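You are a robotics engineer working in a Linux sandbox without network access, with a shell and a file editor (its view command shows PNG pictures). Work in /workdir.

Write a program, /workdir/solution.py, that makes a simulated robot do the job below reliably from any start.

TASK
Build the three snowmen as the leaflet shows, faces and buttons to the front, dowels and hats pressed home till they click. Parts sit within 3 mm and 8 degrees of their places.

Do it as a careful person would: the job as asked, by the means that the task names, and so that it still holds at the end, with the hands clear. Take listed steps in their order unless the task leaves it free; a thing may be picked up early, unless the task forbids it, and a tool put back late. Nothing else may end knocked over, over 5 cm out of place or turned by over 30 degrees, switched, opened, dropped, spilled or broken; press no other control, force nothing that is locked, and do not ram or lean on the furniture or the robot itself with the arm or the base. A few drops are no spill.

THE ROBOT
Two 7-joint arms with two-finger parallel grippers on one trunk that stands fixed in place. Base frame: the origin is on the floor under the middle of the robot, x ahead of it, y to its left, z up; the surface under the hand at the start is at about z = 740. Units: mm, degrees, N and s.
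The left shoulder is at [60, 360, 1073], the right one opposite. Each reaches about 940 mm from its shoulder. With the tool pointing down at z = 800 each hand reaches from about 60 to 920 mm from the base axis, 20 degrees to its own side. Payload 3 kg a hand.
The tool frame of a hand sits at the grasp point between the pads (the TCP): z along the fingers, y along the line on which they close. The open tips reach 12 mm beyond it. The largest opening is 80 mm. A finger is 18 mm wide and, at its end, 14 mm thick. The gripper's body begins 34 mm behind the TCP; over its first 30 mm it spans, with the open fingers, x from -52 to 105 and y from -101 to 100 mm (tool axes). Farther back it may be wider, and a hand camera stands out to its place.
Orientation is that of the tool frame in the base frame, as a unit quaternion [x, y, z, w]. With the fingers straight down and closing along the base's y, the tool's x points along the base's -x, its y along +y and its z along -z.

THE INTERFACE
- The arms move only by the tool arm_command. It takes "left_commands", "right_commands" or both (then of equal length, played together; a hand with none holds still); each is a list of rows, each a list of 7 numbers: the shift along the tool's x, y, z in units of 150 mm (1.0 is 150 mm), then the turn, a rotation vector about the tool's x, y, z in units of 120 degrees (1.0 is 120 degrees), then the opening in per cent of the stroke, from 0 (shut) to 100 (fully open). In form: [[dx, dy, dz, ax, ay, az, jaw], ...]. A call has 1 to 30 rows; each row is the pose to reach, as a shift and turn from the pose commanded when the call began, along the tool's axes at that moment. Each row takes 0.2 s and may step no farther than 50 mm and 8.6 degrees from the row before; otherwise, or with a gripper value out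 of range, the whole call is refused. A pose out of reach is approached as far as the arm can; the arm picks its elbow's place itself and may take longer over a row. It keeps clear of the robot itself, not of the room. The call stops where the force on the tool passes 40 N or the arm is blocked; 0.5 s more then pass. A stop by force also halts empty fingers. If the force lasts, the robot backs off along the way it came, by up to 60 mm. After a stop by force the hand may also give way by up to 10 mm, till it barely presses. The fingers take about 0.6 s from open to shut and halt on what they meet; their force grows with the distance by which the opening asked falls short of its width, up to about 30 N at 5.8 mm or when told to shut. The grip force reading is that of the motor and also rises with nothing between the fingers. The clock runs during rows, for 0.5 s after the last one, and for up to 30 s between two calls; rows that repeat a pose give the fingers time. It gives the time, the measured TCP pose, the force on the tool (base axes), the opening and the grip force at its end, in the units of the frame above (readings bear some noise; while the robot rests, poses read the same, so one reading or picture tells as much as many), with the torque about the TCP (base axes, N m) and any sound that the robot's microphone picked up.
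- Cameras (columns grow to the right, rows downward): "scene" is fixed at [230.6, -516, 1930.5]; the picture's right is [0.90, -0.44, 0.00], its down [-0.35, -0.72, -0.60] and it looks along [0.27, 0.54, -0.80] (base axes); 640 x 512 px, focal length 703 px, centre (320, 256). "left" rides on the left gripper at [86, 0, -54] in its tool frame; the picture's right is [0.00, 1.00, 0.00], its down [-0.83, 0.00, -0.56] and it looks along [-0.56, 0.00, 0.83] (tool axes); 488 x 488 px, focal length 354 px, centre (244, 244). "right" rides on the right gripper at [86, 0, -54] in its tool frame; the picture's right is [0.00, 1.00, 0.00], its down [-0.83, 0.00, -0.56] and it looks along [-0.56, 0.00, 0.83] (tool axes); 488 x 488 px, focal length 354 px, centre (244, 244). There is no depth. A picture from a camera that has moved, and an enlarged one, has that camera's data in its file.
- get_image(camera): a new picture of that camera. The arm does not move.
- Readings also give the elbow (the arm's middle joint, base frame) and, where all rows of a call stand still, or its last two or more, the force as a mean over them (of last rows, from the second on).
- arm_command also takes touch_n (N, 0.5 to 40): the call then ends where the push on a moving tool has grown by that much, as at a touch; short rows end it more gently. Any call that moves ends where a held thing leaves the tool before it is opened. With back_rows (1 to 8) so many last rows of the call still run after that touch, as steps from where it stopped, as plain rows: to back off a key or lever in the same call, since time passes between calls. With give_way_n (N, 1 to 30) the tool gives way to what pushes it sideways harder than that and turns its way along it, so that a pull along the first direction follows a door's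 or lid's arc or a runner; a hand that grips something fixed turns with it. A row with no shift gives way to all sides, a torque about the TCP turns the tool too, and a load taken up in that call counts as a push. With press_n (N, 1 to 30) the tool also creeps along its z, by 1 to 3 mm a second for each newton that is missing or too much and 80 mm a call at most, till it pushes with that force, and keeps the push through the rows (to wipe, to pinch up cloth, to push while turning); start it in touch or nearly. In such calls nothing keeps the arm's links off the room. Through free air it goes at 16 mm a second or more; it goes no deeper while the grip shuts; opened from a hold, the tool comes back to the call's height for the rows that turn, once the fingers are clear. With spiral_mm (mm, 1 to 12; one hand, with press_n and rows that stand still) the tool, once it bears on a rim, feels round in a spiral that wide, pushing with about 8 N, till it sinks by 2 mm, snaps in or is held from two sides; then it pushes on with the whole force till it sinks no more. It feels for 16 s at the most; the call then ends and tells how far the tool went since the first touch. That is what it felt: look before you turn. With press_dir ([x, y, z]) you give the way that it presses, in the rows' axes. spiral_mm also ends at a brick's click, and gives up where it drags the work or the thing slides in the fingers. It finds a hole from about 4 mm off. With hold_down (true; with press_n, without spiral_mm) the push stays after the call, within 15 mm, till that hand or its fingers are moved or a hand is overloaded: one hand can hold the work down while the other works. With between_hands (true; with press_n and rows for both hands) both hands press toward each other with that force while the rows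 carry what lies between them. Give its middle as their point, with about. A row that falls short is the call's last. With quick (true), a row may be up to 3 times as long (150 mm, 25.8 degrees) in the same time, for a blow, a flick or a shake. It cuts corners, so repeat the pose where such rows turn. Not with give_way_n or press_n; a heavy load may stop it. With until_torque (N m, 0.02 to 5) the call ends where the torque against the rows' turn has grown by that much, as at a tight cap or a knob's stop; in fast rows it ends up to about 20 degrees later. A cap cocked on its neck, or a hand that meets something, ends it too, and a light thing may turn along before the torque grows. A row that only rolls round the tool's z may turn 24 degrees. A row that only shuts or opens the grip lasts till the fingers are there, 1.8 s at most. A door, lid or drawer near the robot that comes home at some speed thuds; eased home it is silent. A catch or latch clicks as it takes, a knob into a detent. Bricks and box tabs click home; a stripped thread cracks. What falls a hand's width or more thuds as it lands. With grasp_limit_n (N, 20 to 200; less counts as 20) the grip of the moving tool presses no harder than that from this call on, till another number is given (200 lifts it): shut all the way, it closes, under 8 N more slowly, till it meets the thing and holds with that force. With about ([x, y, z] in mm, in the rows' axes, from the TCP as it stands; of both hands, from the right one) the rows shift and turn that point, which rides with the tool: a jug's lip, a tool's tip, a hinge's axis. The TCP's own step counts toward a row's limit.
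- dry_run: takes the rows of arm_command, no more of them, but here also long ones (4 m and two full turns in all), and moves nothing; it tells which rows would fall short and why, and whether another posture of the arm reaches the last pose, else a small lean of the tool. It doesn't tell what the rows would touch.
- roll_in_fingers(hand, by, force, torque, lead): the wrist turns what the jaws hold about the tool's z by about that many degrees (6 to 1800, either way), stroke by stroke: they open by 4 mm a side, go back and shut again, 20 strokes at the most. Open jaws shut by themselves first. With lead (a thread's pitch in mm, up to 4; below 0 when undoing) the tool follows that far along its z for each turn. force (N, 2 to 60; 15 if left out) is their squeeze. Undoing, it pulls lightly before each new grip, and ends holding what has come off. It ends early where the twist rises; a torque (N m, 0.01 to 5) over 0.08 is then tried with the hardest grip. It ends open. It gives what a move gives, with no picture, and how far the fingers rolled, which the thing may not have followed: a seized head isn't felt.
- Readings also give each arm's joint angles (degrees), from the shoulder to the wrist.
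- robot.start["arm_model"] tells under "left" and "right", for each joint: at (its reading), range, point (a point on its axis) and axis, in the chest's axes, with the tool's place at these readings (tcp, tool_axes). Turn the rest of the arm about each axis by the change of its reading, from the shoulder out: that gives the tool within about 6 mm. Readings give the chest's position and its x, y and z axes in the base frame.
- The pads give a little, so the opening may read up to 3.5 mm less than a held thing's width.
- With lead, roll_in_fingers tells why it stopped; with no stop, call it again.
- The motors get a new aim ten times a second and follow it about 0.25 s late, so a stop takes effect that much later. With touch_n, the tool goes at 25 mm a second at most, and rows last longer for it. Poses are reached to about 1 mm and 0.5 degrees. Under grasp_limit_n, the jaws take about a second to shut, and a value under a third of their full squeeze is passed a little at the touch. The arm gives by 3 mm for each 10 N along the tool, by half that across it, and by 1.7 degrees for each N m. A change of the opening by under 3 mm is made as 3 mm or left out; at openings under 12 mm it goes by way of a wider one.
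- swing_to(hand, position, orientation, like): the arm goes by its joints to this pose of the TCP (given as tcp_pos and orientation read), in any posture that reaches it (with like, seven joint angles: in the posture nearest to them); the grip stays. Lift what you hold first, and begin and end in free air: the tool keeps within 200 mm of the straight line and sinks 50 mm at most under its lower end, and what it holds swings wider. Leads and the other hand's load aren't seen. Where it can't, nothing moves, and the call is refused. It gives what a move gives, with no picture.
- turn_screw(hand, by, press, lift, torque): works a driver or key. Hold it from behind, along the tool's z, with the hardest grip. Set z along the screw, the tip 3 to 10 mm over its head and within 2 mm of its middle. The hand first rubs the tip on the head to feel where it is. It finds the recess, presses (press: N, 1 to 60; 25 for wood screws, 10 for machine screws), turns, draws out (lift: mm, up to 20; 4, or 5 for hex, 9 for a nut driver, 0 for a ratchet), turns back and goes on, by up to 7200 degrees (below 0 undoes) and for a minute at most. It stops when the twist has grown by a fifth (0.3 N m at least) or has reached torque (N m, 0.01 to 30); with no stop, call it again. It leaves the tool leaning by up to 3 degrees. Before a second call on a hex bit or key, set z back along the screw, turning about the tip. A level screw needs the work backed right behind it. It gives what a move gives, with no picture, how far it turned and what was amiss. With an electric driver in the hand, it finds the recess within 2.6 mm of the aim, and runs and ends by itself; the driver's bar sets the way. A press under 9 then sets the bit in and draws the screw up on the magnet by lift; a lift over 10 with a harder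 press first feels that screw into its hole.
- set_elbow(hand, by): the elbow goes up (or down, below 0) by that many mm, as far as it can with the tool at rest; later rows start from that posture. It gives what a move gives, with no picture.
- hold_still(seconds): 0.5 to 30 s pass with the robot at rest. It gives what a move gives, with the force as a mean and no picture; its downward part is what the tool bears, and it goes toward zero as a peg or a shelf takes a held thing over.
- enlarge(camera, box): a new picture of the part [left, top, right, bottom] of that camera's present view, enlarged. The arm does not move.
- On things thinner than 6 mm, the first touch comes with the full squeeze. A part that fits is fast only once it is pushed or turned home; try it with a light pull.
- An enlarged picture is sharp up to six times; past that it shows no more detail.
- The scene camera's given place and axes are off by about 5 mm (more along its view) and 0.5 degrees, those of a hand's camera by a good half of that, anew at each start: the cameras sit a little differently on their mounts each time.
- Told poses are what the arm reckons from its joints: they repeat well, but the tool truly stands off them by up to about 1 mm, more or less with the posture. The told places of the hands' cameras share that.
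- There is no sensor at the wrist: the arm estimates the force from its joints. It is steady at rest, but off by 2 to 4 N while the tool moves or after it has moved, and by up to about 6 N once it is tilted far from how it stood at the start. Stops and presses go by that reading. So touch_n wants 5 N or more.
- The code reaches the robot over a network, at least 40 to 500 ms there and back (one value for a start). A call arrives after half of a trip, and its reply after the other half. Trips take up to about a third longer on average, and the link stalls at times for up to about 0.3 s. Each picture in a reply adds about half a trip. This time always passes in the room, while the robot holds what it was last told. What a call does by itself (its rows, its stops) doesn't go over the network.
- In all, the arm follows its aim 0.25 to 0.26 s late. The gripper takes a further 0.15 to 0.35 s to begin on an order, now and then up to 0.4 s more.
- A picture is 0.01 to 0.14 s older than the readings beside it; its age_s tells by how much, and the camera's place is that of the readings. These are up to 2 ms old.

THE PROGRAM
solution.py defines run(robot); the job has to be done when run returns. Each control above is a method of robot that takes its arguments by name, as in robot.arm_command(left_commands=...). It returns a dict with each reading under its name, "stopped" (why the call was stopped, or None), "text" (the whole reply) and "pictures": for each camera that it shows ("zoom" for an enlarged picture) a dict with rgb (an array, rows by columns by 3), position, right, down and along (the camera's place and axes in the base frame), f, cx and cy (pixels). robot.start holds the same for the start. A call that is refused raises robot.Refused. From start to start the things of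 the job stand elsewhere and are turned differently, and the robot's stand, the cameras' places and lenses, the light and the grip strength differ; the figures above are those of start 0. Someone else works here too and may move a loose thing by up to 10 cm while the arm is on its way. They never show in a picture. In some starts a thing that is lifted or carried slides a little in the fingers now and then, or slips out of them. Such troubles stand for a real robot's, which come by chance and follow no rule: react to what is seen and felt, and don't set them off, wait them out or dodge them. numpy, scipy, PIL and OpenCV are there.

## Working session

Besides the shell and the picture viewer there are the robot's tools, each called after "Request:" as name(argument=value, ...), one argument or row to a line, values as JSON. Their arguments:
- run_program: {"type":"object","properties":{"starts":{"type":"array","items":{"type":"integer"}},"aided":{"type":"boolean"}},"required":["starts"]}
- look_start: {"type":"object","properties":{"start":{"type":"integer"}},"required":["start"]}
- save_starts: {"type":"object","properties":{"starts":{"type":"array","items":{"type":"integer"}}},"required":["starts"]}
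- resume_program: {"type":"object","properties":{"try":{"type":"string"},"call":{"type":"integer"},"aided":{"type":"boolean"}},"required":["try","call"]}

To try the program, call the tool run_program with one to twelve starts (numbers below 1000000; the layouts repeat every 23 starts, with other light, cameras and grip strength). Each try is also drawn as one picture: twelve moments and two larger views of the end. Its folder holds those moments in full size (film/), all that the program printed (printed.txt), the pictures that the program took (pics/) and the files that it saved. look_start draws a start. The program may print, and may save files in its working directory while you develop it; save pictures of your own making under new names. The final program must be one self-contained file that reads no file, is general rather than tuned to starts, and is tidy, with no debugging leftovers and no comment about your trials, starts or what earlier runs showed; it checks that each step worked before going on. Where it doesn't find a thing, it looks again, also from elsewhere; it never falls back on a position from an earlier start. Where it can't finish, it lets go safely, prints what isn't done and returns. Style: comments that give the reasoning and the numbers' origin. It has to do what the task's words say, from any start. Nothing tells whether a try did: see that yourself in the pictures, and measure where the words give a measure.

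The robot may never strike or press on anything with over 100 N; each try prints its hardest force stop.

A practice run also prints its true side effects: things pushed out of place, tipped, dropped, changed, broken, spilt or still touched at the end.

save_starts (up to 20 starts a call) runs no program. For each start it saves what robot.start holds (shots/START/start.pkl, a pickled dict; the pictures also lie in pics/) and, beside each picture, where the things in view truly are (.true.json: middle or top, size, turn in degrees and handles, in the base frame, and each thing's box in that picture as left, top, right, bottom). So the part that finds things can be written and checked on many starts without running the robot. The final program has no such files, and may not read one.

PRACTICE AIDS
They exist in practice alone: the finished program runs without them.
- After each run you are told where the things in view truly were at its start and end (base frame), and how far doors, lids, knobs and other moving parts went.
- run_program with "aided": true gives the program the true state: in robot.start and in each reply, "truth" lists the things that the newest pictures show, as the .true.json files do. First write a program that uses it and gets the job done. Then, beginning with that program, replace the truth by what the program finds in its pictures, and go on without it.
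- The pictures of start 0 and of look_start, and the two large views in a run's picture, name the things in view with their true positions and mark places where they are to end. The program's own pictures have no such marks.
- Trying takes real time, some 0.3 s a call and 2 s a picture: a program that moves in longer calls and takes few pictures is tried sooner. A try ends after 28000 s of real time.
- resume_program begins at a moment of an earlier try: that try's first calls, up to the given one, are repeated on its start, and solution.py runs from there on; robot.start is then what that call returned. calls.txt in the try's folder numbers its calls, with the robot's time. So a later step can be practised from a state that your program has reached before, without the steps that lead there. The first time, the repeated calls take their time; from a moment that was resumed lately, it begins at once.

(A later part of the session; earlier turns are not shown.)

Request:
run_program(
  starts=[122,123,124,125,126,127,128,129,130,131,132,133],
)

```text
start 122: the program ran to its end; ended at 1105 s after 657 calls; force stops 0; side effects: none; picture: runs/031_start122/film.png
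truly, at the start (base frame, mm): red buttoned ball middle [663.0, 616.0, 774.0], turned -153.0 degrees; red buttoned belly middle [568.0, 279.0, 769.0], turned 115.0 degrees; red scarf ring middle [795.0, 226.0, 760.0], turned -90.0 degrees; red cheeked head middle [679.0, 420.0, 765.0], turned -72.0 degrees; green buttoned ball middle [568.0, 493.0, 770.0], turned 28.0 degrees; green buttoned belly middle [724.0, 515.0, 766.0], turned 160.0 degrees; green scarf ring middle [795.0, 156.0, 760.0], turned -90.0 degrees; green cheeked head middle [750.0, 701.0, 754.0], turned -41.0 degrees; blue buttoned ball middle [850.0, 434.0, 767.0], turned 93.0 degrees; blue buttoned belly middle [836.0, 694.0, 755.0], turned -150.0 degrees; blue scarf ring middle [795.0, 296.0, 760.0], turned -90.0 degrees; blue cheeked head middle [540.0, 565.0, 761.0], turned 6.0 degrees; red tipped dowel middle [795.0, -94.0, 830.0], turned -90.0 degrees; red banded hat middle [665.0, -134.0, 762.0], turned -90.0 degrees; green tipped dowel middle [795.0, -154.0, 822.0], turned -90.0 degrees; green banded hat middle [649.0, 3.0, 761.0], turned -54.0 degrees
truly, at the end (base frame, mm): red buttoned ball middle [650.0, 311.0, 794.0], turned -90.0 degrees; red buttoned belly middle [650.0, 311.0, 839.0], turned -90.0 degrees; red scarf ring middle [649.0, 311.0, 863.0], turned -58.0 degrees; red cheeked head middle [644.0, 311.0, 883.0], turned -89.0 degrees; green buttoned ball middle [650.0, 222.0, 790.0], turned -91.0 degrees; green buttoned belly middle [650.0, 222.0, 828.0], turned -91.0 degrees; green scarf ring middle [650.0, 222.0, 850.0], turned -58.0 degrees; green cheeked head middle [644.0, 222.0, 868.0], turned -90.0 degrees; blue buttoned ball middle [650.0, 138.0, 787.0],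 turned -90.0 degrees; blue buttoned belly middle [650.0, 138.0, 819.0], turned -90.0 degrees; blue scarf ring middle [649.0, 138.0, 837.0], turned -113.0 degrees; blue cheeked head middle [644.0, 138.0, 854.0], turned -90.0 degrees; red banded hat middle [650.0, 311.0, 913.0], turned -175.0 degrees; green banded hat middle [649.0, 222.0, 894.0], turned 48.0 degrees; blue tipped dowel middle [649.0, 138.0, 815.0], turned -93.0 degrees; blue banded hat middle [649.0, 137.0, 877.0], turned -135.0 degrees
The red hat: the snowman leans
All three snowmen are built.

start 123: the program ran to its end; ended at 1367 s after 824 calls; force stops 0; side effects: none; picture: runs/031_start123/film.png
truly, at the start (base frame, mm): red buttoned ball middle [660.0, 408.0, 774.0], turned 28.0 degrees; red buttoned belly middle [503.0, 300.0, 769.0], turned 75.0 degrees; red scarf ring middle [745.0, 126.0, 760.0], turned -90.0 degrees; red cheeked head middle [629.0, 588.0, 756.0], turned -59.0 degrees; green buttoned ball middle [520.0, 219.0, 770.0], turned -170.0 degrees; green buttoned belly middle [701.0, 598.0, 757.0], turned -111.0 degrees; green scarf ring middle [745.0, 56.0, 760.0], turned -90.0 degrees; green cheeked head middle [656.0, 332.0, 763.0], turned -45.0 degrees; blue buttoned ball middle [763.0, 444.0, 767.0], turned 90.0 degrees; blue buttoned belly middle [719.0, 269.0, 764.0], turned 141.0 degrees; blue scarf ring middle [745.0, 196.0, 760.0], turned -90.0 degrees; blue cheeked head middle [448.0, 418.0, 751.0], turned -138.0 degrees; red tipped dowel middle [745.0, -194.0, 830.0], turned -90.0 degrees; red banded hat middle [615.0, -234.0, 762.0], turned -90.0 degrees; green tipped dowel middle [745.0, -254.0, 822.0], turned -90.0 degrees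; green banded hat middle [595.0, -84.0, 761.0], turned -90.0 degrees
truly, at the end (base frame, mm): red buttoned ball middle [601.0, 211.0, 794.0], turned -90.0 degrees; red buttoned belly middle [601.0, 211.0, 839.0], turned -90.0 degrees; red scarf ring middle [601.0, 211.0, 863.0], turned -119.0 degrees; red cheeked head middle [595.0, 211.0, 883.0], turned -90.0 degrees; green buttoned ball middle [601.0, 121.0, 790.0], turned -90.0 degrees; green buttoned belly middle [601.0, 121.0, 828.0], turned -90.0 degrees; green scarf ring middle [601.0, 121.0, 850.0], turned -59.0 degrees; green cheeked head middle [595.0, 121.0, 868.0], turned -91.0 degrees; blue buttoned ball middle [601.0, 38.0, 787.0], turned -90.0 degrees; blue buttoned belly middle [601.0, 38.0, 819.0], turned -90.0 degrees; blue scarf ring middle [601.0, 38.0, 837.0], turned -120.0 degrees; blue cheeked head middle [596.0, 38.0, 854.0], turned -88.0 degrees; red banded hat middle [600.0, 210.0, 913.0], turned -6.0 degrees; green banded hat middle [600.0, 121.0, 894.0], turned -62.0 degrees; blue banded hat middle [602.0, 38.0, 877.0], turned -71.0 degrees; stock room door middle [635.0, -668.0, 999.0], turned to 92.0 degrees (shut 0.0, open 100.0)
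truly, parts that move: stock room door turns from 0 (shut) to 100 (open) degrees: 92 at the start, 92 to 92 on the way, 92 at the end
The red ball: stopped (left hand): the held thing left the tool; the commanded pose is now the measured one
The blue scarf: it did not come up with the hand
The blue hat: the snowman leans
The green hat: the snowman leans
All three snowmen are built.

start 124: the program ran to its end; ended at 1339 s after 718 calls; force stops 0; side effects: none; picture: runs/031_start124/film.png
truly, at the start (base frame, mm): red buttoned ball middle [700.0, 443.0, 774.0], turned -138.0 degrees; red buttoned belly middle [495.0, 131.0, 760.0], turned -137.0 degrees; red scarf ring middle [795.0, 126.0, 760.0], turned -90.0 degrees; red cheeked head middle [688.0, 345.0, 765.0], turned 175.0 degrees; green buttoned ball middle [545.0, 224.0, 770.0], turned 46.0 degrees; green buttoned belly middle [830.0, 539.0, 766.0], turned 50.0 degrees; green scarf ring middle [795.0, 56.0, 760.0], turned -90.0 degrees; green cheeked head middle [792.0, 612.0, 754.0], turned -127.0 degrees; blue buttoned ball middle [781.0, 343.0, 767.0], turned 54.0 degrees; blue buttoned belly middle [783.0, 407.0, 764.0], turned 85.0 degrees; blue scarf ring middle [795.0, 196.0, 760.0], turned -90.0 degrees; blue cheeked head middle [563.0, 494.0, 761.0], turned -53.0 degrees; red tipped dowel middle [795.0, -194.0, 830.0], turned -90.0 degrees; red banded hat middle [645.0, -220.0, 762.0], turned 42.0 degrees; green tipped dowel middle [795.0, -254.0, 822.0], turned -90.0 degrees; green banded hat middle [645.0, -84.0, 761.0], turned -90.0 degrees
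truly, at the end (base frame, mm): red buttoned ball middle [649.0, 211.0, 794.0], turned -90.0 degrees; red buttoned belly middle [649.0, 211.0, 839.0], turned -90.0 degrees; red scarf ring middle [649.0, 210.0, 863.0], turned -120.0 degrees; red cheeked head middle [643.0, 211.0, 883.0], turned -92.0 degrees; green buttoned ball middle [650.0, 121.0, 790.0], turned -90.0 degrees; green buttoned belly middle [650.0, 121.0, 828.0], turned -90.0 degrees; green scarf ring middle [650.0, 121.0, 850.0], turned -110.0 degrees; green cheeked head middle [645.0, 121.0, 868.0], turned -90.0 degrees; blue buttoned ball middle [651.0, 38.0, 787.0], turned -90.0 degrees; blue buttoned belly middle [651.0, 38.0, 819.0], turned -90.0 degrees; blue scarf ring middle [651.0, 38.0, 837.0], turned -94.0 degrees; blue cheeked head middle [645.0, 38.0, 854.0], turned -89.0 degrees; red banded hat middle [649.0, 211.0, 913.0], turned 105.0 degrees; green banded hat middle [650.0, 121.0, 894.0], turned -43.0 degrees; blue banded hat middle [651.0, 39.0, 877.0], turned -78.0 degrees; stock room door middle [685.0, -668.0, 999.0], turned to 92.0 degrees (shut 0.0, open 100.0)
truly, parts that move: stock room door turns from 0 (shut) to 100 (open) degrees: 92 at the start, 92 to 92 on the way, 92 at the end
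The red head: the fingers did not close on it
The red hat: the snowman leans
The blue hat: the snowman leans
The blue hat: the snowman leans
All three snowmen are built.

start 125: the program ran to its end; ended at 1135 s after 743 calls; force stops 0; side effects: none; picture: runs/031_start125/film.png
truly, at the start (base frame, mm): red buttoned ball middle [717.0, 504.0, 774.0], turned -3.0 degrees; red buttoned belly middle [550.0, 362.0, 769.0], turned 102.0 degrees; red scarf ring middle [795.0, 176.0, 760.0], turned -90.0 degrees; red cheeked head middle [829.0, 648.0, 756.0], turned 72.0 degrees; green buttoned ball middle [546.0, 231.0, 770.0], turned -9.0 degrees; green buttoned belly middle [810.0, 525.0, 766.0], turned 38.0 degrees; green scarf ring middle [795.0, 106.0, 760.0], turned -90.0 degrees; green cheeked head middle [735.0, 393.0, 763.0], turned 20.0 degrees; blue buttoned ball middle [800.0, 386.0, 767.0], turned -136.0 degrees; blue buttoned belly middle [674.0, 647.0, 755.0], turned 5.0 degrees; blue scarf ring middle [795.0, 246.0, 760.0], turned -90.0 degrees; blue cheeked head middle [658.0, 361.0, 761.0], turned 170.0 degrees; red tipped dowel middle [795.0, -144.0, 830.0], turned -90.0 degrees; red banded hat middle [665.0, -184.0, 762.0], turned -90.0 degrees; green tipped dowel middle [795.0, -204.0, 822.0], turned -90.0 degrees; green banded hat middle [645.0, -56.0, 761.0], turned 151.0 degrees
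truly, at the end (base frame, mm): red buttoned ball middle [651.0, 261.0, 794.0], turned -90.0 degrees; red buttoned belly middle [651.0, 261.0, 839.0], turned -89.0 degrees; red scarf ring middle [651.0, 260.0, 863.0], turned -118.0 degrees; red cheeked head middle [646.0, 261.0, 883.0], turned -90.0 degrees; green buttoned ball middle [652.0, 171.0, 790.0], turned -89.0 degrees; green buttoned belly middle [652.0, 171.0, 828.0], turned -90.0 degrees; green scarf ring middle [652.0, 171.0, 850.0], turned -50.0 degrees; green cheeked head middle [647.0, 171.0, 868.0], turned -90.0 degrees; blue buttoned ball middle [652.0, 88.0, 787.0], turned -89.0 degrees; blue buttoned belly middle [652.0, 88.0, 819.0], turned -89.0 degrees; blue scarf ring middle [652.0, 87.0, 837.0], turned -114.0 degrees; blue cheeked head middle [647.0, 87.0, 854.0], turned -90.0 degrees; red banded hat middle [651.0, 261.0, 913.0], turned 12.0 degrees; green banded hat middle [652.0, 171.0, 894.0], turned 0.0 degrees; blue banded hat middle [653.0, 88.0, 877.0], turned -78.0 degrees; stock room door middle [685.0, -618.0, 999.0], turned to 92.0 degrees (shut 0.0, open 100.0)
truly, parts that move: stock room door turns from 0 (shut) to 100 (open) degrees: 92 at the start, 92 to 92 on the way, 92 at the end
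The red belly: stopped (left hand): the held thing left the tool; the commanded pose is now the measured one
The red belly: it sits 0.0 mm high and 180 degrees turned
The red belly: stopped (left hand): the held thing left the tool; the commanded pose is now the measured one
The blue hat: the snowman leans
The red hat: the snowman leans
All three snowmen are built.

start 126: the program ran to its end; ended at 1029 s after 660 calls; force stops 0; side effects: none; picture: runs/031_start126/film.png
truly, at the start (base frame, mm): red buttoned ball middle [610.0, 593.0, 765.0], turned 171.0 degrees; red buttoned belly middle [587.0, 398.0, 769.0], turned 98.0 degrees; red scarf ring middle [745.0, 126.0, 760.0], turned -90.0 degrees; red cheeked head middle [746.0, 417.0, 765.0], turned -50.0 degrees; green buttoned ball middle [499.0, 318.0, 770.0], turned 86.0 degrees; green buttoned belly middle [678.0, 319.0, 766.0], turned -40.0 degrees; green scarf ring middle [745.0, 56.0, 760.0], turned -90.0 degrees; green cheeked head middle [661.0, 419.0, 763.0], turned 9.0 degrees; blue buttoned ball middle [797.0, 335.0, 767.0], turned 29.0 degrees; blue buttoned belly middle [709.0, 627.0, 756.0], turned 53.0 degrees; blue scarf ring middle [745.0, 196.0, 760.0], turned -90.0 degrees; blue cheeked head middle [541.0, 509.0, 761.0], turned 5.0 degrees; red tipped dowel middle [745.0, -194.0, 830.0], turned -90.0 degrees; red banded hat middle [615.0, -234.0, 762.0], turned -90.0 degrees; green tipped dowel middle [745.0, -254.0, 822.0], turned -90.0 degrees; green banded hat middle [581.0, -90.0, 761.0], turned 115.0 degrees
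truly, at the end (base frame, mm): red buttoned ball middle [600.0, 210.0, 794.0], turned -90.0 degrees; red buttoned belly middle [600.0, 211.0, 839.0], turned -90.0 degrees; red scarf ring middle [600.0, 211.0, 863.0], turned -119.0 degrees; red cheeked head middle [595.0, 210.0, 883.0], turned -89.0 degrees; green buttoned ball middle [601.0, 120.0, 790.0], turned -90.0 degrees; green buttoned belly middle [601.0, 121.0, 828.0], turned -90.0 degrees; green scarf ring middle [601.0, 121.0, 850.0], turned -56.0 degrees; green cheeked head middle [596.0, 121.0, 868.0], turned -90.0 degrees; blue buttoned ball middle [601.0, 37.0, 787.0], turned -89.0 degrees; blue buttoned belly middle [601.0, 37.0, 819.0], turned -88.0 degrees; blue scarf ring middle [601.0, 38.0, 837.0], turned -97.0 degrees; blue cheeked head middle [595.0, 37.0, 854.0], turned -90.0 degrees; red banded hat middle [600.0, 211.0, 913.0], turned -17.0 degrees; green banded hat middle [601.0, 121.0, 894.0], turned 145.0 degrees; blue banded hat middle [600.0, 37.0, 877.0], turned -82.0 degrees; stock room door middle [635.0, -668.0, 999.0], turned to 92.0 degrees (shut 0.0, open 100.0)
truly, parts that move: stock room door turns from 0 (shut) to 100 (open) degrees: 92 at the start, 92 to 92 on the way, 92 at the end
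The red hat: the snowman leans
The blue hat: the snowman leans
All three snowmen are built.

start 127: the program ran to its end; ended at 1434 s after 859 calls; force stops 0; side effects: none; picture: runs/031_start127/film.png
truly, at the start (base frame, mm): red buttoned ball middle [699.0, 557.0, 774.0], turned 63.0 degrees; red buttoned belly middle [551.0, 261.0, 769.0], turned -95.0 degrees; red scarf ring middle [795.0, 126.0, 760.0], turned -90.0 degrees; red cheeked head middle [803.0, 630.0, 755.0], turned 71.0 degrees; green buttoned ball middle [613.0, 466.0, 770.0], turned -50.0 degrees; green buttoned belly middle [799.0, 486.0, 766.0], turned -98.0 degrees; green scarf ring middle [795.0, 56.0, 760.0], turned -90.0 degrees; green cheeked head middle [846.0, 299.0, 763.0], turned 127.0 degrees; blue buttoned ball middle [783.0, 275.0, 767.0], turned 7.0 degrees; blue buttoned belly middle [686.0, 435.0, 764.0], turned -5.0 degrees; blue scarf ring middle [795.0, 196.0, 760.0], turned -90.0 degrees; blue cheeked head middle [573.0, 328.0, 761.0], turned -52.0 degrees; red tipped dowel middle [795.0, -194.0, 830.0], turned -90.0 degrees; red banded hat middle [665.0, -234.0, 762.0], turned -90.0 degrees; green tipped dowel middle [795.0, -254.0, 822.0], turned -90.0 degrees; green banded hat middle [645.0, -84.0, 761.0], turned -90.0 degrees
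truly, at the end (base frame, mm): red buttoned ball middle [650.0, 212.0, 794.0], turned -91.0 degrees; red buttoned belly middle [650.0, 212.0, 839.0], turned -90.0 degrees; red scarf ring middle [650.0, 212.0, 863.0], turned -120.0 degrees; red cheeked head middle [645.0, 213.0, 883.0], turned -90.0 degrees; green buttoned ball middle [650.0, 122.0, 790.0], turned -90.0 degrees; green buttoned belly middle [650.0, 122.0, 828.0], turned -93.0 degrees; green scarf ring middle [650.0, 122.0, 850.0], turned -57.0 degrees; green cheeked head middle [645.0, 122.0, 868.0], turned -90.0 degrees; blue buttoned ball middle [649.0, 39.0, 787.0], turned -90.0 degrees; blue buttoned belly middle [649.0, 39.0, 819.0], turned -91.0 degrees; blue scarf ring middle [649.0, 39.0, 837.0], turned -130.0 degrees; blue cheeked head middle [643.0, 39.0, 854.0], turned -91.0 degrees; red banded hat middle [650.0, 212.0, 913.0], turned -36.0 degrees; green banded hat middle [650.0, 121.0, 894.0], turned -44.0 degrees; blue banded hat middle [649.0, 38.0, 877.0], turned -79.0 degrees; stock room door middle [685.0, -668.0, 999.0], turned to 92.0 degrees (shut 0.0, open 100.0)
truly, parts that move: stock room door turns from 0 (shut) to 100 (open) degrees: 92 at the start, 92 to 92 on the way, 92 at the end
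The red head: stopped (left hand): the held thing left the tool; the commanded pose is now the measured one
The blue hat: the snowman leans
All three snowmen are built.

start 128: the program ran to its end; ended at 1238 s after 645 calls; force stops 0; side effects: none; picture: runs/031_start128/film.png
truly, at the start (base frame, mm): red buttoned ball middle [710.0, 557.0, 774.0], turned -26.0 degrees; red buttoned belly middle [398.0, 323.0, 760.0], turned -125.0 degrees; red scarf ring middle [795.0, 126.0, 760.0], turned -90.0 degrees; red cheeked head middle [796.0, 417.0, 765.0], turned -50.0 degrees; green buttoned ball middle [559.0, 198.0, 770.0], turned -109.0 degrees; green buttoned belly middle [804.0, 544.0, 766.0], turned -82.0 degrees; green scarf ring middle [795.0, 56.0, 760.0], turned -90.0 degrees; green cheeked head middle [881.0, 334.0, 753.0], turned 81.0 degrees; blue buttoned ball middle [765.0, 332.0, 767.0], turned 33.0 degrees; blue buttoned belly middle [661.0, 417.0, 764.0], turned 153.0 degrees; blue scarf ring middle [795.0, 196.0, 760.0], turned -90.0 degrees; blue cheeked head middle [567.0, 494.0, 761.0], turned -25.0 degrees; red tipped dowel middle [795.0, -194.0, 830.0], turned -90.0 degrees; red banded hat middle [652.0, -232.0, 762.0], turned -36.0 degrees; green tipped dowel middle [795.0, -254.0, 822.0], turned -90.0 degrees; green banded hat middle [645.0, -84.0, 761.0], turned -90.0 degrees
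truly, at the end (base frame, mm): red buttoned ball middle [650.0, 211.0, 794.0], turned -90.0 degrees; red buttoned belly middle [650.0, 211.0, 839.0], turned -90.0 degrees; red scarf ring middle [650.0, 211.0, 863.0], turned -127.0 degrees; red cheeked head middle [645.0, 210.0, 883.0], turned -91.0 degrees; green buttoned ball middle [650.0, 120.0, 790.0], turned -91.0 degrees; green buttoned belly middle [650.0, 120.0, 828.0], turned -91.0 degrees; green cheeked head middle [645.0, 120.0, 868.0], turned -91.0 degrees; blue buttoned ball middle [650.0, 37.0, 787.0], turned -90.0 degrees; blue buttoned belly middle [650.0, 37.0, 819.0], turned -88.0 degrees; blue scarf ring middle [650.0, 37.0, 837.0], turned -93.0 degrees; blue cheeked head middle [644.0, 38.0, 854.0], turned -89.0 degrees; red banded hat middle [650.0, 210.0, 913.0], turned 28.0 degrees; green banded hat middle [650.0, 121.0, 894.0], turned -43.0 degrees; blue banded hat middle [649.0, 37.0, 877.0], turned -85.0 degrees; stock room door middle [685.0, -668.0, 999.0], turned to 92.0 degrees (shut 0.0, open 100.0)
truly, parts that move: stock room door turns from 0 (shut) to 100 (open) degrees: 92 at the start, 92 to 92 on the way, 92 at the end
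The green hat: the snowman leans
The blue hat: the snowman leans
All three snowmen are built.

start 129: the program ran to its end; ended at 1316 s after 731 calls; force stops 0; side effects: none; picture: runs/031_start129/film.png
truly, at the start (base frame, mm): red buttoned ball middle [703.0, 584.0, 774.0], turned 132.0 degrees; red buttoned belly middle [475.0, 183.0, 760.0], turned -111.0 degrees; red scarf ring middle [795.0, 176.0, 760.0], turned -90.0 degrees; red cheeked head middle [770.0, 446.0, 765.0], turned 18.0 degrees; green buttoned ball middle [536.0, 359.0, 770.0], turned -47.0 degrees; green buttoned belly middle [822.0, 575.0, 766.0], turned 50.0 degrees; green scarf ring middle [795.0, 106.0, 760.0], turned -90.0 degrees; green cheeked head middle [702.0, 364.0, 763.0], turned 139.0 degrees; blue buttoned ball middle [781.0, 340.0, 767.0], turned 150.0 degrees; blue buttoned belly middle [875.0, 391.0, 756.0], turned 145.0 degrees; blue scarf ring middle [795.0, 246.0, 760.0], turned -90.0 degrees; blue cheeked head middle [623.0, 388.0, 761.0], turned 60.0 degrees; red tipped dowel middle [795.0, -144.0, 830.0], turned -90.0 degrees; red banded hat middle [665.0, -184.0, 762.0], turned -90.0 degrees; green tipped dowel middle [795.0, -204.0, 822.0], turned -90.0 degrees; green banded hat middle [655.0, -40.0, 761.0], turned 101.0 degrees
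truly, at the end (base frame, mm): red buttoned ball middle [650.0, 261.0, 794.0], turned -90.0 degrees; red buttoned belly middle [650.0, 261.0, 839.0], turned -90.0 degrees; red scarf ring middle [650.0, 261.0, 863.0], turned -132.0 degrees; red cheeked head middle [644.0, 261.0, 883.0], turned -90.0 degrees; green buttoned ball middle [651.0, 172.0, 790.0], turned -90.0 degrees; green buttoned belly middle [651.0, 172.0, 828.0], turned -90.0 degrees; green scarf ring middle [651.0, 172.0, 850.0], turned -40.0 degrees; green cheeked head middle [645.0, 172.0, 868.0], turned -90.0 degrees; blue buttoned ball middle [651.0, 88.0, 787.0], turned -90.0 degrees; blue buttoned belly middle [651.0, 89.0, 819.0], turned -90.0 degrees; blue scarf ring middle [651.0, 89.0, 837.0], turned -84.0 degrees; blue cheeked head middle [646.0, 89.0, 854.0], turned -90.0 degrees; red banded hat middle [650.0, 262.0, 913.0], turned -108.0 degrees; green banded hat middle [650.0, 172.0, 894.0], turned 150.0 degrees; blue banded hat middle [651.0, 89.0, 876.0], turned -88.0 degrees; stock room door middle [685.0, -618.0, 999.0], turned to 92.0 degrees (shut 0.0, open 100.0)
truly, parts that move: stock room door turns from 0 (shut) to 100 (open) degrees: 92 at the start, 92 to 92 on the way, 92 at the end
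The red ball: it has slipped out
The blue belly: it sits 0.0 mm high and 7 degrees turned
The red scarf: it did not come up with the hand
The red hat: the snowman leans
The green hat: the snowman leans
All three snowmen are built.

start 130: the program ran to its end; ended at 2217 s after 1102 calls; force stops 0; side effects: none; picture: runs/031_start130/film.png
truly, at the start (base frame, mm): red buttoned ball middle [660.0, 506.0, 774.0], turned -52.0 degrees; red buttoned belly middle [553.0, 418.0, 769.0], turned -21.0 degrees; red scarf ring middle [745.0, 126.0, 760.0], turned -90.0 degrees; red cheeked head middle [705.0, 591.0, 756.0], turned -23.0 degrees; green buttoned ball middle [405.0, 497.0, 761.0], turned 48.0 degrees; green buttoned belly middle [611.0, 602.0, 757.0], turned 116.0 degrees; green scarf ring middle [745.0, 56.0, 760.0], turned -90.0 degrees; green cheeked head middle [743.0, 494.0, 763.0], turned 39.0 degrees; blue buttoned ball middle [711.0, 412.0, 767.0], turned 60.0 degrees; blue buttoned belly middle [828.0, 290.0, 756.0], turned 156.0 degrees; blue scarf ring middle [745.0, 196.0, 760.0], turned -90.0 degrees; blue cheeked head middle [572.0, 526.0, 761.0], turned -117.0 degrees; red tipped dowel middle [745.0, -194.0, 830.0], turned -90.0 degrees; red banded hat middle [601.0, -241.0, 762.0], turned 22.0 degrees; green tipped dowel middle [745.0, -254.0, 822.0], turned -90.0 degrees; green banded hat middle [595.0, -84.0, 761.0], turned -90.0 degrees
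truly, at the end (base frame, mm): red buttoned ball middle [599.0, 212.0, 794.0], turned -90.0 degrees; red buttoned belly middle [599.0, 212.0, 839.0], turned -90.0 degrees; red scarf ring middle [598.0, 211.0, 863.0], turned -125.0 degrees; red cheeked head middle [593.0, 212.0, 883.0], turned -90.0 degrees; green buttoned ball middle [599.0, 122.0, 790.0], turned -90.0 degrees; green buttoned belly middle [600.0, 121.0, 828.0], turned -90.0 degrees; green cheeked head middle [594.0, 122.0, 868.0], turned -89.0 degrees; blue buttoned ball middle [600.0, 39.0, 787.0], turned -90.0 degrees; blue buttoned belly middle [600.0, 39.0, 819.0], turned -90.0 degrees; blue scarf ring middle [600.0, 38.0, 837.0], turned -117.0 degrees; blue cheeked head middle [595.0, 38.0, 854.0], turned -90.0 degrees; red banded hat middle [601.0, -241.0, 762.0], turned 22.0 degrees; green tipped dowel middle [600.0, 121.0, 823.0], turned -54.0 degrees; green banded hat middle [595.0, -84.0, 761.0], turned -90.0 degrees; blue banded hat middle [599.0, 39.0, 877.0], turned 52.0 degrees; stock room door lever middle [347.0, -658.0, 1021.0], turned to -0.0 degrees (shut 0.0, open 40.0)
truly, parts that move: stock room door lever turns from 0 (shut) to 40 (open) degrees: -0 at the start, -0 to -0 on the way, -0 at the end
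The green ball: it has slipped out
The blue ball: it is no longer where it was
While looking for the red hat: no place for the camera
The red hat is not to be found.
While looking for the green hat: no place for the camera
The green hat is not to be found.
While looking for the red hat: no place for the camera
The red hat is not to be found.
While looking for the green hat: no place for the camera
The green hat is not to be found.
The blue hat: the snowman leans
Not done: red hat, green hat

start 131: the program ran to its end; ended at 1209 s after 621 calls; force stops 0; side effects: none; picture: runs/031_start131/film.png
truly, at the start (base frame, mm): red buttoned ball middle [695.0, 561.0, 774.0], turned 125.0 degrees; red buttoned belly middle [458.0, 384.0, 760.0], turned 20.0 degrees; red scarf ring middle [795.0, 176.0, 760.0], turned -90.0 degrees; red cheeked head middle [803.0, 579.0, 765.0], turned 142.0 degrees; green buttoned ball middle [546.0, 491.0, 770.0], turned -11.0 degrees; green buttoned belly middle [810.0, 321.0, 766.0], turned 177.0 degrees; green scarf ring middle [795.0, 106.0, 760.0], turned -90.0 degrees; green cheeked head middle [758.0, 462.0, 763.0], turned 75.0 degrees; blue buttoned ball middle [768.0, 375.0, 767.0], turned 180.0 degrees; blue buttoned belly middle [683.0, 467.0, 764.0], turned -32.0 degrees; blue scarf ring middle [795.0, 246.0, 760.0], turned -90.0 degrees; blue cheeked head middle [575.0, 308.0, 761.0], turned 33.0 degrees; red tipped dowel middle [795.0, -144.0, 830.0], turned -90.0 degrees; red banded hat middle [665.0, -184.0, 762.0], turned -90.0 degrees; green tipped dowel middle [795.0, -204.0, 822.0], turned -90.0 degrees; green banded hat middle [645.0, -34.0, 761.0], turned -90.0 degrees
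truly, at the end (base frame, mm): red buttoned ball middle [650.0, 261.0, 794.0], turned -90.0 degrees; red buttoned belly middle [650.0, 260.0, 839.0], turned -89.0 degrees; red scarf ring middle [650.0, 261.0, 863.0], turned -112.0 degrees; red cheeked head middle [645.0, 260.0, 883.0], turned -90.0 degrees; green buttoned ball middle [651.0, 170.0, 790.0], turned -90.0 degrees; green buttoned belly middle [651.0, 170.0, 828.0], turned -90.0 degrees; green scarf ring middle [650.0, 170.0, 850.0], turned -55.0 degrees; green cheeked head middle [644.0, 170.0, 868.0], turned -90.0 degrees; blue buttoned ball middle [651.0, 87.0, 787.0], turned -90.0 degrees; blue buttoned belly middle [651.0, 87.0, 819.0], turned -90.0 degrees; blue scarf ring middle [651.0, 88.0, 837.0], turned -115.0 degrees; blue cheeked head middle [646.0, 88.0, 854.0], turned -89.0 degrees; red banded hat middle [650.0, 260.0, 913.0], turned -119.0 degrees; green banded hat middle [650.0, 170.0, 894.0], turned -32.0 degrees; blue tipped dowel middle [651.0, 88.0, 815.0], turned -75.0 degrees; blue banded hat middle [651.0, 88.0, 877.0], turned -89.0 degrees
The red hat: the snowman leans
The green hat: the snowman leans
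All three snowmen are built.

start 132: the program ran to its end; ended at 1152 s after 743 calls; force stops 0; side effects: none; picture: runs/031_start132/film.png
truly, at the start (base frame, mm): red buttoned ball middle [734.0, 612.0, 767.0], turned 3.0 degrees; red buttoned belly middle [619.0, 415.0, 769.0], turned 179.0 degrees; red scarf ring middle [795.0, 126.0, 760.0], turned -90.0 degrees; red cheeked head middle [789.0, 421.0, 765.0], turned 123.0 degrees; green buttoned ball middle [497.0, 235.0, 761.0], turned 56.0 degrees; green buttoned belly middle [836.0, 517.0, 766.0], turned -91.0 degrees; green scarf ring middle [795.0, 56.0, 760.0], turned -90.0 degrees; green cheeked head middle [697.0, 496.0, 763.0], turned 88.0 degrees; blue buttoned ball middle [781.0, 295.0, 767.0], turned 132.0 degrees; blue buttoned belly middle [672.0, 314.0, 764.0], turned 164.0 degrees; blue scarf ring middle [795.0, 196.0, 760.0], turned -90.0 degrees; blue cheeked head middle [593.0, 335.0, 761.0], turned 18.0 degrees; red tipped dowel middle [795.0, -194.0, 830.0], turned -90.0 degrees; red banded hat middle [665.0, -234.0, 762.0], turned -90.0 degrees; green tipped dowel middle [795.0, -254.0, 822.0], turned -90.0 degrees; green banded hat middle [645.0, -84.0, 761.0], turned -90.0 degrees
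truly, at the end (base frame, mm): red buttoned ball middle [650.0, 210.0, 794.0], turned -89.0 degrees; red buttoned belly middle [650.0, 210.0, 839.0], turned -89.0 degrees; red scarf ring middle [650.0, 210.0, 863.0], turned -122.0 degrees; red cheeked head middle [645.0, 210.0, 883.0], turned -91.0 degrees; green buttoned ball middle [650.0, 121.0, 790.0], turned -90.0 degrees; green buttoned belly middle [650.0, 121.0, 828.0], turned -90.0 degrees; green scarf ring middle [650.0, 121.0, 850.0], turned -110.0 degrees; green cheeked head middle [645.0, 121.0, 868.0], turned -89.0 degrees; blue buttoned ball middle [650.0, 38.0, 787.0], turned -89.0 degrees; blue buttoned belly middle [650.0, 38.0, 819.0], turned -89.0 degrees; blue scarf ring middle [650.0, 37.0, 837.0], turned -99.0 degrees; blue cheeked head middle [645.0, 38.0, 854.0], turned -89.0 degrees; red banded hat middle [650.0, 210.0, 913.0], turned 45.0 degrees; green banded hat middle [650.0, 120.0, 894.0], turned -54.0 degrees; blue banded hat middle [650.0, 38.0, 877.0], turned -55.0 degrees; stock room door middle [685.0, -668.0, 999.0], turned to 92.0 degrees (shut 0.0, open 100.0)
truly, parts that move: stock room door turns from 0 (shut) to 100 (open) degrees: 92 at the start, 92 to 92 on the way, 92 at the end
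The green scarf: it has slipped out
The blue hat: the snowman leans
The blue hat: the snowman leans
All three snowmen are built.

start 133: the program ran to its end; ended at 1137 s after 763 calls; force stops 0; side effects: none; picture: runs/031_start133/film.png
truly, at the start (base frame, mm): red buttoned ball middle [640.0, 588.0, 774.0], turned 75.0 degrees; red buttoned belly middle [487.0, 214.0, 769.0], turned 7.0 degrees; red scarf ring middle [745.0, 176.0, 760.0], turned -90.0 degrees; red cheeked head middle [727.0, 469.0, 765.0], turned 169.0 degrees; green buttoned ball middle [588.0, 511.0, 770.0], turned 7.0 degrees; green buttoned belly middle [763.0, 575.0, 766.0], turned -4.0 degrees; green scarf ring middle [745.0, 106.0, 760.0], turned -90.0 degrees; green cheeked head middle [654.0, 353.0, 763.0], turned 50.0 degrees; blue buttoned ball middle [650.0, 442.0, 767.0], turned 74.0 degrees; blue buttoned belly middle [728.0, 650.0, 755.0], turned 102.0 degrees; blue scarf ring middle [745.0, 246.0, 760.0], turned -90.0 degrees; blue cheeked head middle [400.0, 569.0, 752.0], turned 170.0 degrees; red tipped dowel middle [745.0, -144.0, 830.0], turned -90.0 degrees; red banded hat middle [615.0, -184.0, 762.0], turned -90.0 degrees; green tipped dowel middle [745.0, -204.0, 822.0], turned -90.0 degrees; green banded hat middle [603.0, -25.0, 761.0], turned 1.0 degrees
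truly, at the end (base frame, mm): red buttoned ball middle [600.0, 260.0, 794.0], turned -88.0 degrees; red buttoned belly middle [600.0, 260.0, 839.0], turned -90.0 degrees; red scarf ring middle [600.0, 261.0, 863.0], turned -45.0 degrees; red cheeked head middle [595.0, 261.0, 883.0], turned -91.0 degrees; green buttoned ball middle [600.0, 170.0, 790.0], turned -89.0 degrees; green buttoned belly middle [600.0, 170.0, 828.0], turned -89.0 degrees; green scarf ring middle [600.0, 171.0, 850.0], turned -60.0 degrees; green cheeked head middle [595.0, 170.0, 868.0], turned -90.0 degrees; blue buttoned ball middle [600.0, 87.0, 787.0], turned -90.0 degrees; blue cheeked head middle [596.0, 88.0, 854.0], turned -90.0 degrees; red banded hat middle [600.0, 261.0, 913.0], turned -93.0 degrees; green tipped dowel middle [600.0, 170.0, 823.0], turned -72.0 degrees; blue banded hat middle [601.0, 88.0, 877.0], turned -63.0 degrees; stock room door middle [635.0, -618.0, 999.0], turned to 92.0 degrees (shut 0.0, open 100.0); guest towel middle [754.0, -386.0, 756.0], its own corners [[629.0, -314.0, 741.0], [631.0, -485.0, 741.0], [672.0, -500.0, 741.0], [661.0, -296.0, 741.0]], 30% lying open
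truly, parts that move: stock room door lever turns from 0 (shut) to 40 (open) degrees: -0 at the start, -0 to -0 on the way, -0 at the end; stock room door turns from 0 (shut) to 100 (open) degrees: 92 at the start, 92 to 92 on the way, 92 at the end
The green ball: it has slipped out
The red belly: it is no longer where it was
The red belly: it is no longer where it was
The red belly: stopped (left hand): the held thing left the tool; the commanded pose is now the measured one
The red hat: the snowman leans
All three snowmen are built.
```

```bash
cd /workdir && ls runs/031_start130 && ls runs/031_start130/pics | wc -l && cat tmp/pl.py && cat src/d_vision.py
```

```text
calls.txt
film
film.png
pics
printed.txt
solution.py
512
# views from a clean run's pics folder
exec(open('/workdir/tmp/lib.py').read())
import os
class Pics:
    def __init__(s,run):
        s.d='/workdir/runs/%s/pics/'%run
        s.fs=sorted((f[:-4] for f in os.listdir(s.d) if f.endswith('.png')),key=lambda f:int(f.split('_')[0]))
        b=s.bench=Bench();z=[f for f in s.fs if 'zoom' in f];s.cal={}
        b.origin,b.axes=find_base(s.raw(z[0]))
        first_right=next(int(f.split('_')[0]) for f in s.fs if 'right' in f and not f.startswith('00'))
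        for h,zz in (('left',z[:4]),('right',[f for f in z if int(f.split('_')[0])<first_right][-4:])):
            vs=[s.raw(f) for f in zz];r=calibrate(vs,b)
            if r: m,b.origin,b.axes=r
            else: m=np.zeros(6)
            s.cal[h]=m,white_in(vs,b)
    def raw(s,f,mount=np.zeros(6),white=NEUTRAL):
        j=json.load(open(s.d+f+'.json'));j['rgb']=np.array(Image.open(s.d+f+'.png').convert('RGB'));v=View(j,mount,white)
        if 'zoom' not in f:
            R=np.column_stack([j['right'],j['down'],j['along']])@np.array([[0,1,0],[-.83,0,-.56],[-.56,0,.83]]);R=Rotation.from_matrix(R).as_matrix();p=np.array(j['position'])-R@CAMERA_PLACE
            for box in fingers(80): v.paint(v.robot,p+(box.middle+(box.grid()-box.middle)*(1+1.2/box.half))@R.T,1)
        v.hide(np.zeros((0,4)));return v
    def view(s,f,h='left'): return s.raw(f,*s.cal[h])


# ---------------------------------------------------------------- pictures

# Tones as (log red/green, log blue/green), which shade changes little; lit and shaded samples of each.
TONES = {
    'white': [(0.04, -0.06), (0.09, -0.16), (-0.07, -0.06)],
    'wood': [(0.18, -0.36), (0.25, -0.50), (0.33, -0.66), (0.37, -0.43), (0.47, -0.55), (0.30, -0.30)],
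    'mat': [(-0.41, -0.22), (-0.48, -0.02), (-0.27, -0.16)],
    'red': [(0.55, -0.04), (0.75, -0.05), (0.95, -0.15), (0.72, -0.22)],
    'green': [(-0.28, -0.43), (-0.22, -0.65), (-0.40, -0.55), (-0.17, -0.36)],
    'blue': [(-0.30, 0.35), (-0.16, 0.20), (-0.45, 0.50)],
    'orange': [(0.60, -0.72), (0.75, -0.70), (0.72, -0.95)],
}
NEUTRAL = np.full(3, 200.0)         # a white part in full light
BOARD_TINT = (1.21, 1.0, 0.70)      # the work board's colour beside that of a white part


def sample(image, uv):
    """The image's values at pixel positions (..., 2), interpolated."""
    flat = np.ascontiguousarray(uv.reshape(-1, uv.shape[-2], 2), np.float32)
    values = cv2.remap(image, flat, None, cv2.INTER_LINEAR, borderMode=cv2.BORDER_REPLICATE)
    return values.reshape(uv.shape[:-1] + image.shape[2:])


class View:
    """A picture, its camera, and what each pixel seems to be made of."""

    def __init__(self, picture, mount=np.zeros(6), white=NEUTRAL):
        self.f = picture['f']
        self.centre = np.array([picture['cx'], picture['cy']]) - 0.5
        self.told = np.array(picture['position']), Rotation.from_matrix(
            np.column_stack([picture['right'], picture['down'], picture['along']])).as_matrix()
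        self.remount(mount)
        self.rgb = cv2.GaussianBlur(picture['rgb'].astype(np.float32), (0, 0), 0.9) * np.float32(NEUTRAL / white)
        self.size = np.array(self.rgb.shape[1::-1])
        self.robot = np.zeros(self.rgb.shape[:2], np.uint8)      # pixels that the robot hides
        self.hide(np.zeros((0, 4)))
        log = np.log(self.rgb + 2)
        a, b = log[..., 0] - log[..., 1], log[..., 2] - log[..., 1]
        apart = {name: np.min([(a - ta) ** 2 + (b - tb) ** 2 for ta, tb in tones], axis=0)
                 for name, tones in TONES.items()}
        nearest = np.min(list(apart.values()), axis=0)
        like = {name: np.exp((nearest - d) / 0.02) for name, d in apart.items()}
        total = sum(like.values())
        self.share = {name: value / total for name, value in like.items()}
        # Black parts read 25 to 60 where the white fingers read 200; shaded beads and wood are brighter.
        self.light = log.max(axis=2)
        self.share['white'] *= expit((self.light - np.log(62)) / 0.13)
        # A bright camera lifts an eye above that, but not above a third of the bead beside it.
        limit = np.maximum(np.log(62), cv2.dilate(self.light, np.ones((31, 31))) - 1)
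        self.share['black'] = expit((limit - self.light) / 0.13) * (1 - sum(self.share[name] for name in COLOURS))
        # A hat is grey: the dark base and the shadows have over 16 more red than blue, and the mat over 9
        # more green than red. Where it is quite grey, as on its lit top, it reads up to 100.
        red, green, blue = np.moveaxis(self.rgb, 2, 0)
        grey = expit((14 - np.abs(red - blue - 2)) / 2) * expit((9 - green + red) / 1.5)
        limit = np.clip(65 * np.exp(3 * (0.15 - a + b)), 60, 100)
        self.share['hat'] = grey * expit((np.log(limit) - self.light) / 0.13)

    def remount(self, mount):
        """Applies the mount's error: a shift (mm) and a turn (degrees) in the camera's own axes."""
        position, axes = self.told
        self.eye = position + axes @ mount[:3]
        self.axes = axes @ Rotation.from_rotvec(mount[3:], degrees=True).as_matrix()

    def project(self, points):
        local = (points - self.eye) @ self.axes
        return self.centre + self.f * local[..., :2] / np.maximum(local[..., 2:], 1)

    def ray(self, uv):
        uv = (np.asarray(uv, float) - self.centre) / self.f
        return unit(np.concatenate([uv, np.ones_like(uv[..., :1])], axis=-1) @ self.axes.T)

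    def at_height(self, uv, z):
        ray = self.ray(uv)
        return self.eye + ray * (z - self.eye[2]) / np.minimum(ray[..., 2:], -1e-3)

    def pixel(self, point):
        """Size of a pixel (mm) at that point."""
        return (point - self.eye) @ self.axes[:, 2] / self.f

    def discs(self, image, balls, values):
        """Fills the outlines of spheres, the nearer ones last."""
        local = (balls[:, :3] - self.eye) @ self.axes
        distance = np.linalg.norm(local, axis=1)
        for i in np.argsort(-distance):
            if local[i, 2] > max(balls[i, 3], 0.3 * distance[i]):
                radius = self.f * balls[i, 3] * distance[i] / local[i, 2] ** 2
                middle = np.rint(self.project(balls[i, :3])).astype(int).tolist()
                cv2.circle(image, middle, int(radius + 1), float(values[i]), -1)

    def hide(self, balls):
        """From now on, what lies behind these spheres counts as hidden."""
        self.front = np.full(self.robot.shape, np.inf, np.float32)
        self.discs(self.front, balls, np.linalg.norm(balls[:, :3] - self.eye, axis=1) - 0.7 * balls[:, 3])
        self.front[self.robot > 0] = 0

    def shows(self, points):
        """Which points fall in the picture and aren't hidden."""
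        uv = np.rint(self.project(points)).astype(int)
        inside = ((uv >= 1) & (uv < self.size - 1)).all(axis=-1)
        uv = np.clip(uv, 0, self.size - 1)
        return inside & (self.front[uv[..., 1], uv[..., 0]] > np.linalg.norm(points - self.eye, axis=-1))

    def blobs(self, material, within=True):
        """The patches of a material, each as an array of its pixels' positions."""
        count, labels, stats, _ = cv2.connectedComponentsWithStats(
            ((self.share[material] > 0.5) & (self.robot == 0) & within).astype(np.uint8))
        return [np.argwhere(labels[top:top + rows, left:left + columns] == label)[:, ::-1] + (left, top)
                for label, (left, top, columns, rows, area) in enumerate(stats) if label and area >= 6]

    def paint(self, image, points, value):
        """Fills the convex outline of the points; returns the indices of its corners."""
        uv = np.clip(self.project(points), -5000, 5000).astype(np.float32)
        corners = cv2.convexHull(uv, returnPoints=False)[:, 0]
        cv2.fillConvexPoly(image, np.rint(uv[corners] * 8).astype(np.int32), value, shift=3)
        return corners

    def draw(self, pieces, p, R):
        """The pieces from far to near, a picture of their numbers (from 1), and their outlines in space."""
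        eye = R[:, 2] @ (self.eye - p)
        pieces = sorted(pieces, key=lambda piece: -abs(eye - np.clip(eye, *piece.span)))
        labels, loops = np.zeros_like(self.robot), []
        for label, piece in enumerate(pieces, 1):
            points = p + piece.points @ R.T
            corners = self.paint(labels, points, label)
            loops.append(points[np.append(corners, corners[0])])
        return pieces, labels, loops

    def match(self, pieces, p, R):
        """How much of the part is in sight, and how much of that has the part's colours (0 to 1 each)."""
        pieces, labels, _ = self.draw(pieces, p, R)
        shown, shares = [], []
        for label, piece in enumerate(pieces, 1):
            if piece.material:
                points = p + piece.points @ R.T
                shown.append(self.shows(points).mean())
                share = self.share[piece.material][
                    (labels == label) & (self.front > np.linalg.norm(points.mean(axis=0) - self.eye))]
                # The root of the area gives a small piece, such as a hat's band, its say.
                shares.append((share.sum() / max(len(share), 1), np.sqrt(len(share)) + 1e-6))
        return np.mean(shown), np.average([share for share, _ in shares], weights=[size for _, size in shares])

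    def cover(self, pieces, p, R):
        """By how many square mm the part's colours outweigh all others inside its outline."""
        pieces, labels, _ = self.draw(pieces, p, R)
        labels *= self.front > np.linalg.norm(p - self.eye)
        return self.pixel(p) ** 2 * sum((2 * self.share[piece.material][labels == label] - 1).sum()
                                        for label, piece in enumerate(pieces, 1))

    def outline(self, pieces, p, R, count=64):
        """Per piece: its material, points on its visible outline, and their outward normals across the view."""
        pieces, labels, loops = self.draw(pieces, p, R)
        materials = np.array(['nothing'] + [str(piece.material) for piece in pieces])
        step = max(0.6, 1.5 * self.pixel(p))
        for label, (piece, loop) in enumerate(zip(pieces, loops), 1):
            run = np.append(0, np.cumsum(np.linalg.norm(np.diff(self.project(loop), axis=0), axis=1)))
            at = (np.arange(count)[:, None] + [0.5, 0.3, 0.7]) * run[-1] / count
            points, before, after = np.stack([np.interp(at.T, run, column) for column in loop.T], axis=-1)
            normals = unit(np.cross(after - before, points - self.eye))
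            normals *= np.sign(np.sum(normals * (points - loop.mean(axis=0))))
            sides = points + np.array([-step, step])[:, None, None] * normals
            uv = np.clip(np.rint(self.project(sides)).astype(int), 0, self.size - 1)
            inner, outer = labels[uv[..., 1], uv[..., 0]]
            keep = self.shows(sides).all(axis=0) & (inner == label) & (materials[outer] != materials[label])
            if keep.any():
                yield piece.material, points[keep], normals[keep]

    def edges(self, material, points, normals, reach):
        """How far along each normal the picture's edge lies, and how clear it is (0 to 1).

        An edge counts where the material ends. Of any other, such as bare wood on wood, only its step in tone shows.
        """
        pixel = self.pixel(points.mean(axis=0))
        reach = max(reach, 2.5 * pixel)
        step = max(0.7 * pixel, reach / 16)
        n = int(np.ceil(reach / step))
        offsets = np.arange(-n - 3, n + 4) * step
        uv = self.project(points[:, None] + offsets[:, None] * normals[:, None])
        rgb = sample(self.rgb, uv)
        slope = np.linalg.norm(rgb[:, 2:] - rgb[:, :-2], axis=2)
        if material in self.share:
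            share = sample(self.share[material], uv)
            clear = np.clip((share[:, :-6] - share[:, 6:]) / 0.5, 0, 1)
        else:
            wide = np.linalg.norm(rgb[:, 5:-1] - rgb[:, 1:-5], axis=2) / (rgb[:, 3:-3].mean(axis=2) + 20)
            clear = np.clip(wide / 0.2, 0, 1)
        if material is None:
            # Bare wood is neither painted nor dark, unlike the ring and the hole right behind a dowel's foot.
            paint = sum(sample(self.share[colour], uv[:, :-6]) for colour in COLOURS)
            clear *= (1 - paint) * expit((rgb[:, :-6].max(axis=2) - 45) / 6)
        score = clear * np.sqrt(slope[:, 2:-2]) * np.exp(-0.7 * (offsets[3:-3] / reach) ** 2)
        best, rows = score.argmax(axis=1), np.arange(len(points))
        near = slope[rows[:, None], best[:, None] + np.arange(5)]
        near = (near - near.min(axis=1, keepdims=True)) ** 2 + 1e-6
        return offsets[best + 3] + step * (near @ np.arange(-2, 3)) / near.sum(axis=1), clear[rows, best]


Fit = namedtuple('Fit', 'p R support swell')


def fit(pieces, p, R, views, reach=4.0, slack=(50, 50, 50), slack_axes=np.eye(3), tilt_slack=0.01,
        pivot=0.0, swell_slack=0.2):
    """Moves a part from pose (p, R) till its outline lies on the pictures' edges.

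    The slacks tell how far the start is to be trusted: the place of the point `pivot` mm up its axis
    (mm along slack_axes), its tilt (degrees) and its size (mm). Returns the pose, the share of the
    outline that the pictures bear out, and by how much the outline is wider than the part's.
    """
    anchor, axis0, swell, support = p + pivot * R[:, 2], R[:, 2], 0.0, 0.0
    for reach in reach * np.array([1, 0.7, 0.45, 0.3, 0.2]):
        rows, wanted, weights, good = [], [], [], []
        for view in views:
            tolerance = max(0.4, view.pixel(p))
            for material, points, normals in view.outline(pieces, p, R):
                offsets, clear = view.edges(material, points + swell * normals, normals, max(reach, 1.0))
                rows.append(np.column_stack([normals, np.radians(np.cross(points - p, normals)), 1 + 0 * clear]))
                wanted.append(offsets)
                weights.append(clear ** 2 * (0.4 / tolerance) ** 2)
                good.append(clear * (np.abs(offsets) < 1.5 * tolerance))
        if sum(map(len, rows)) < 12:
            return Fit(p, R, 0.0, 0.0)
        rows, wanted, weights = np.vstack(rows), np.concatenate(wanted), np.concatenate(weights)
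        support = np.concatenate(good).mean()
        # The trust in the start, as further equations in the shift, the turn and the swell.
        prior = np.zeros((8, 7))
        prior[:3, :6] = slack_axes.T @ np.hstack([np.eye(3), np.radians(np.cross(np.eye(3), pivot * R[:, 2]).T)])
        prior[3:7, 3:], prior[7, 3:6] = np.eye(4), R[:, 2]
        pull = np.r_[(anchor - p - pivot * R[:, 2]) @ slack_axes, np.degrees(np.cross(R[:, 2], axis0)), -swell, 0]
        trust = 1 / np.r_[slack, [tilt_slack] * 3, swell_slack, 0.1]
        prior, pull, change = prior * trust[:, None], pull * trust, np.zeros(7)
        for scale in np.maximum(np.array([1, 0.5, 0.25, 0.25]) * reach, 0.7):
            # Errors along an outline are alike, so a point counts as one of 0.7 mm, not of 0.1 mm.
            w = weights / (1 + ((wanted - rows @ change) / scale) ** 2) ** 2 / 0.7 ** 2
            change = np.linalg.solve(rows.T @ (w[:, None] * rows) + prior.T @ prior,
                                     rows.T @ (w * wanted) + prior.T @ pull)
        p, swell = p + change[:3], swell + change[6]
        R = Rotation.from_rotvec(change[3:6], degrees=True).as_matrix() @ R
    return Fit(p, R, support, swell)
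```

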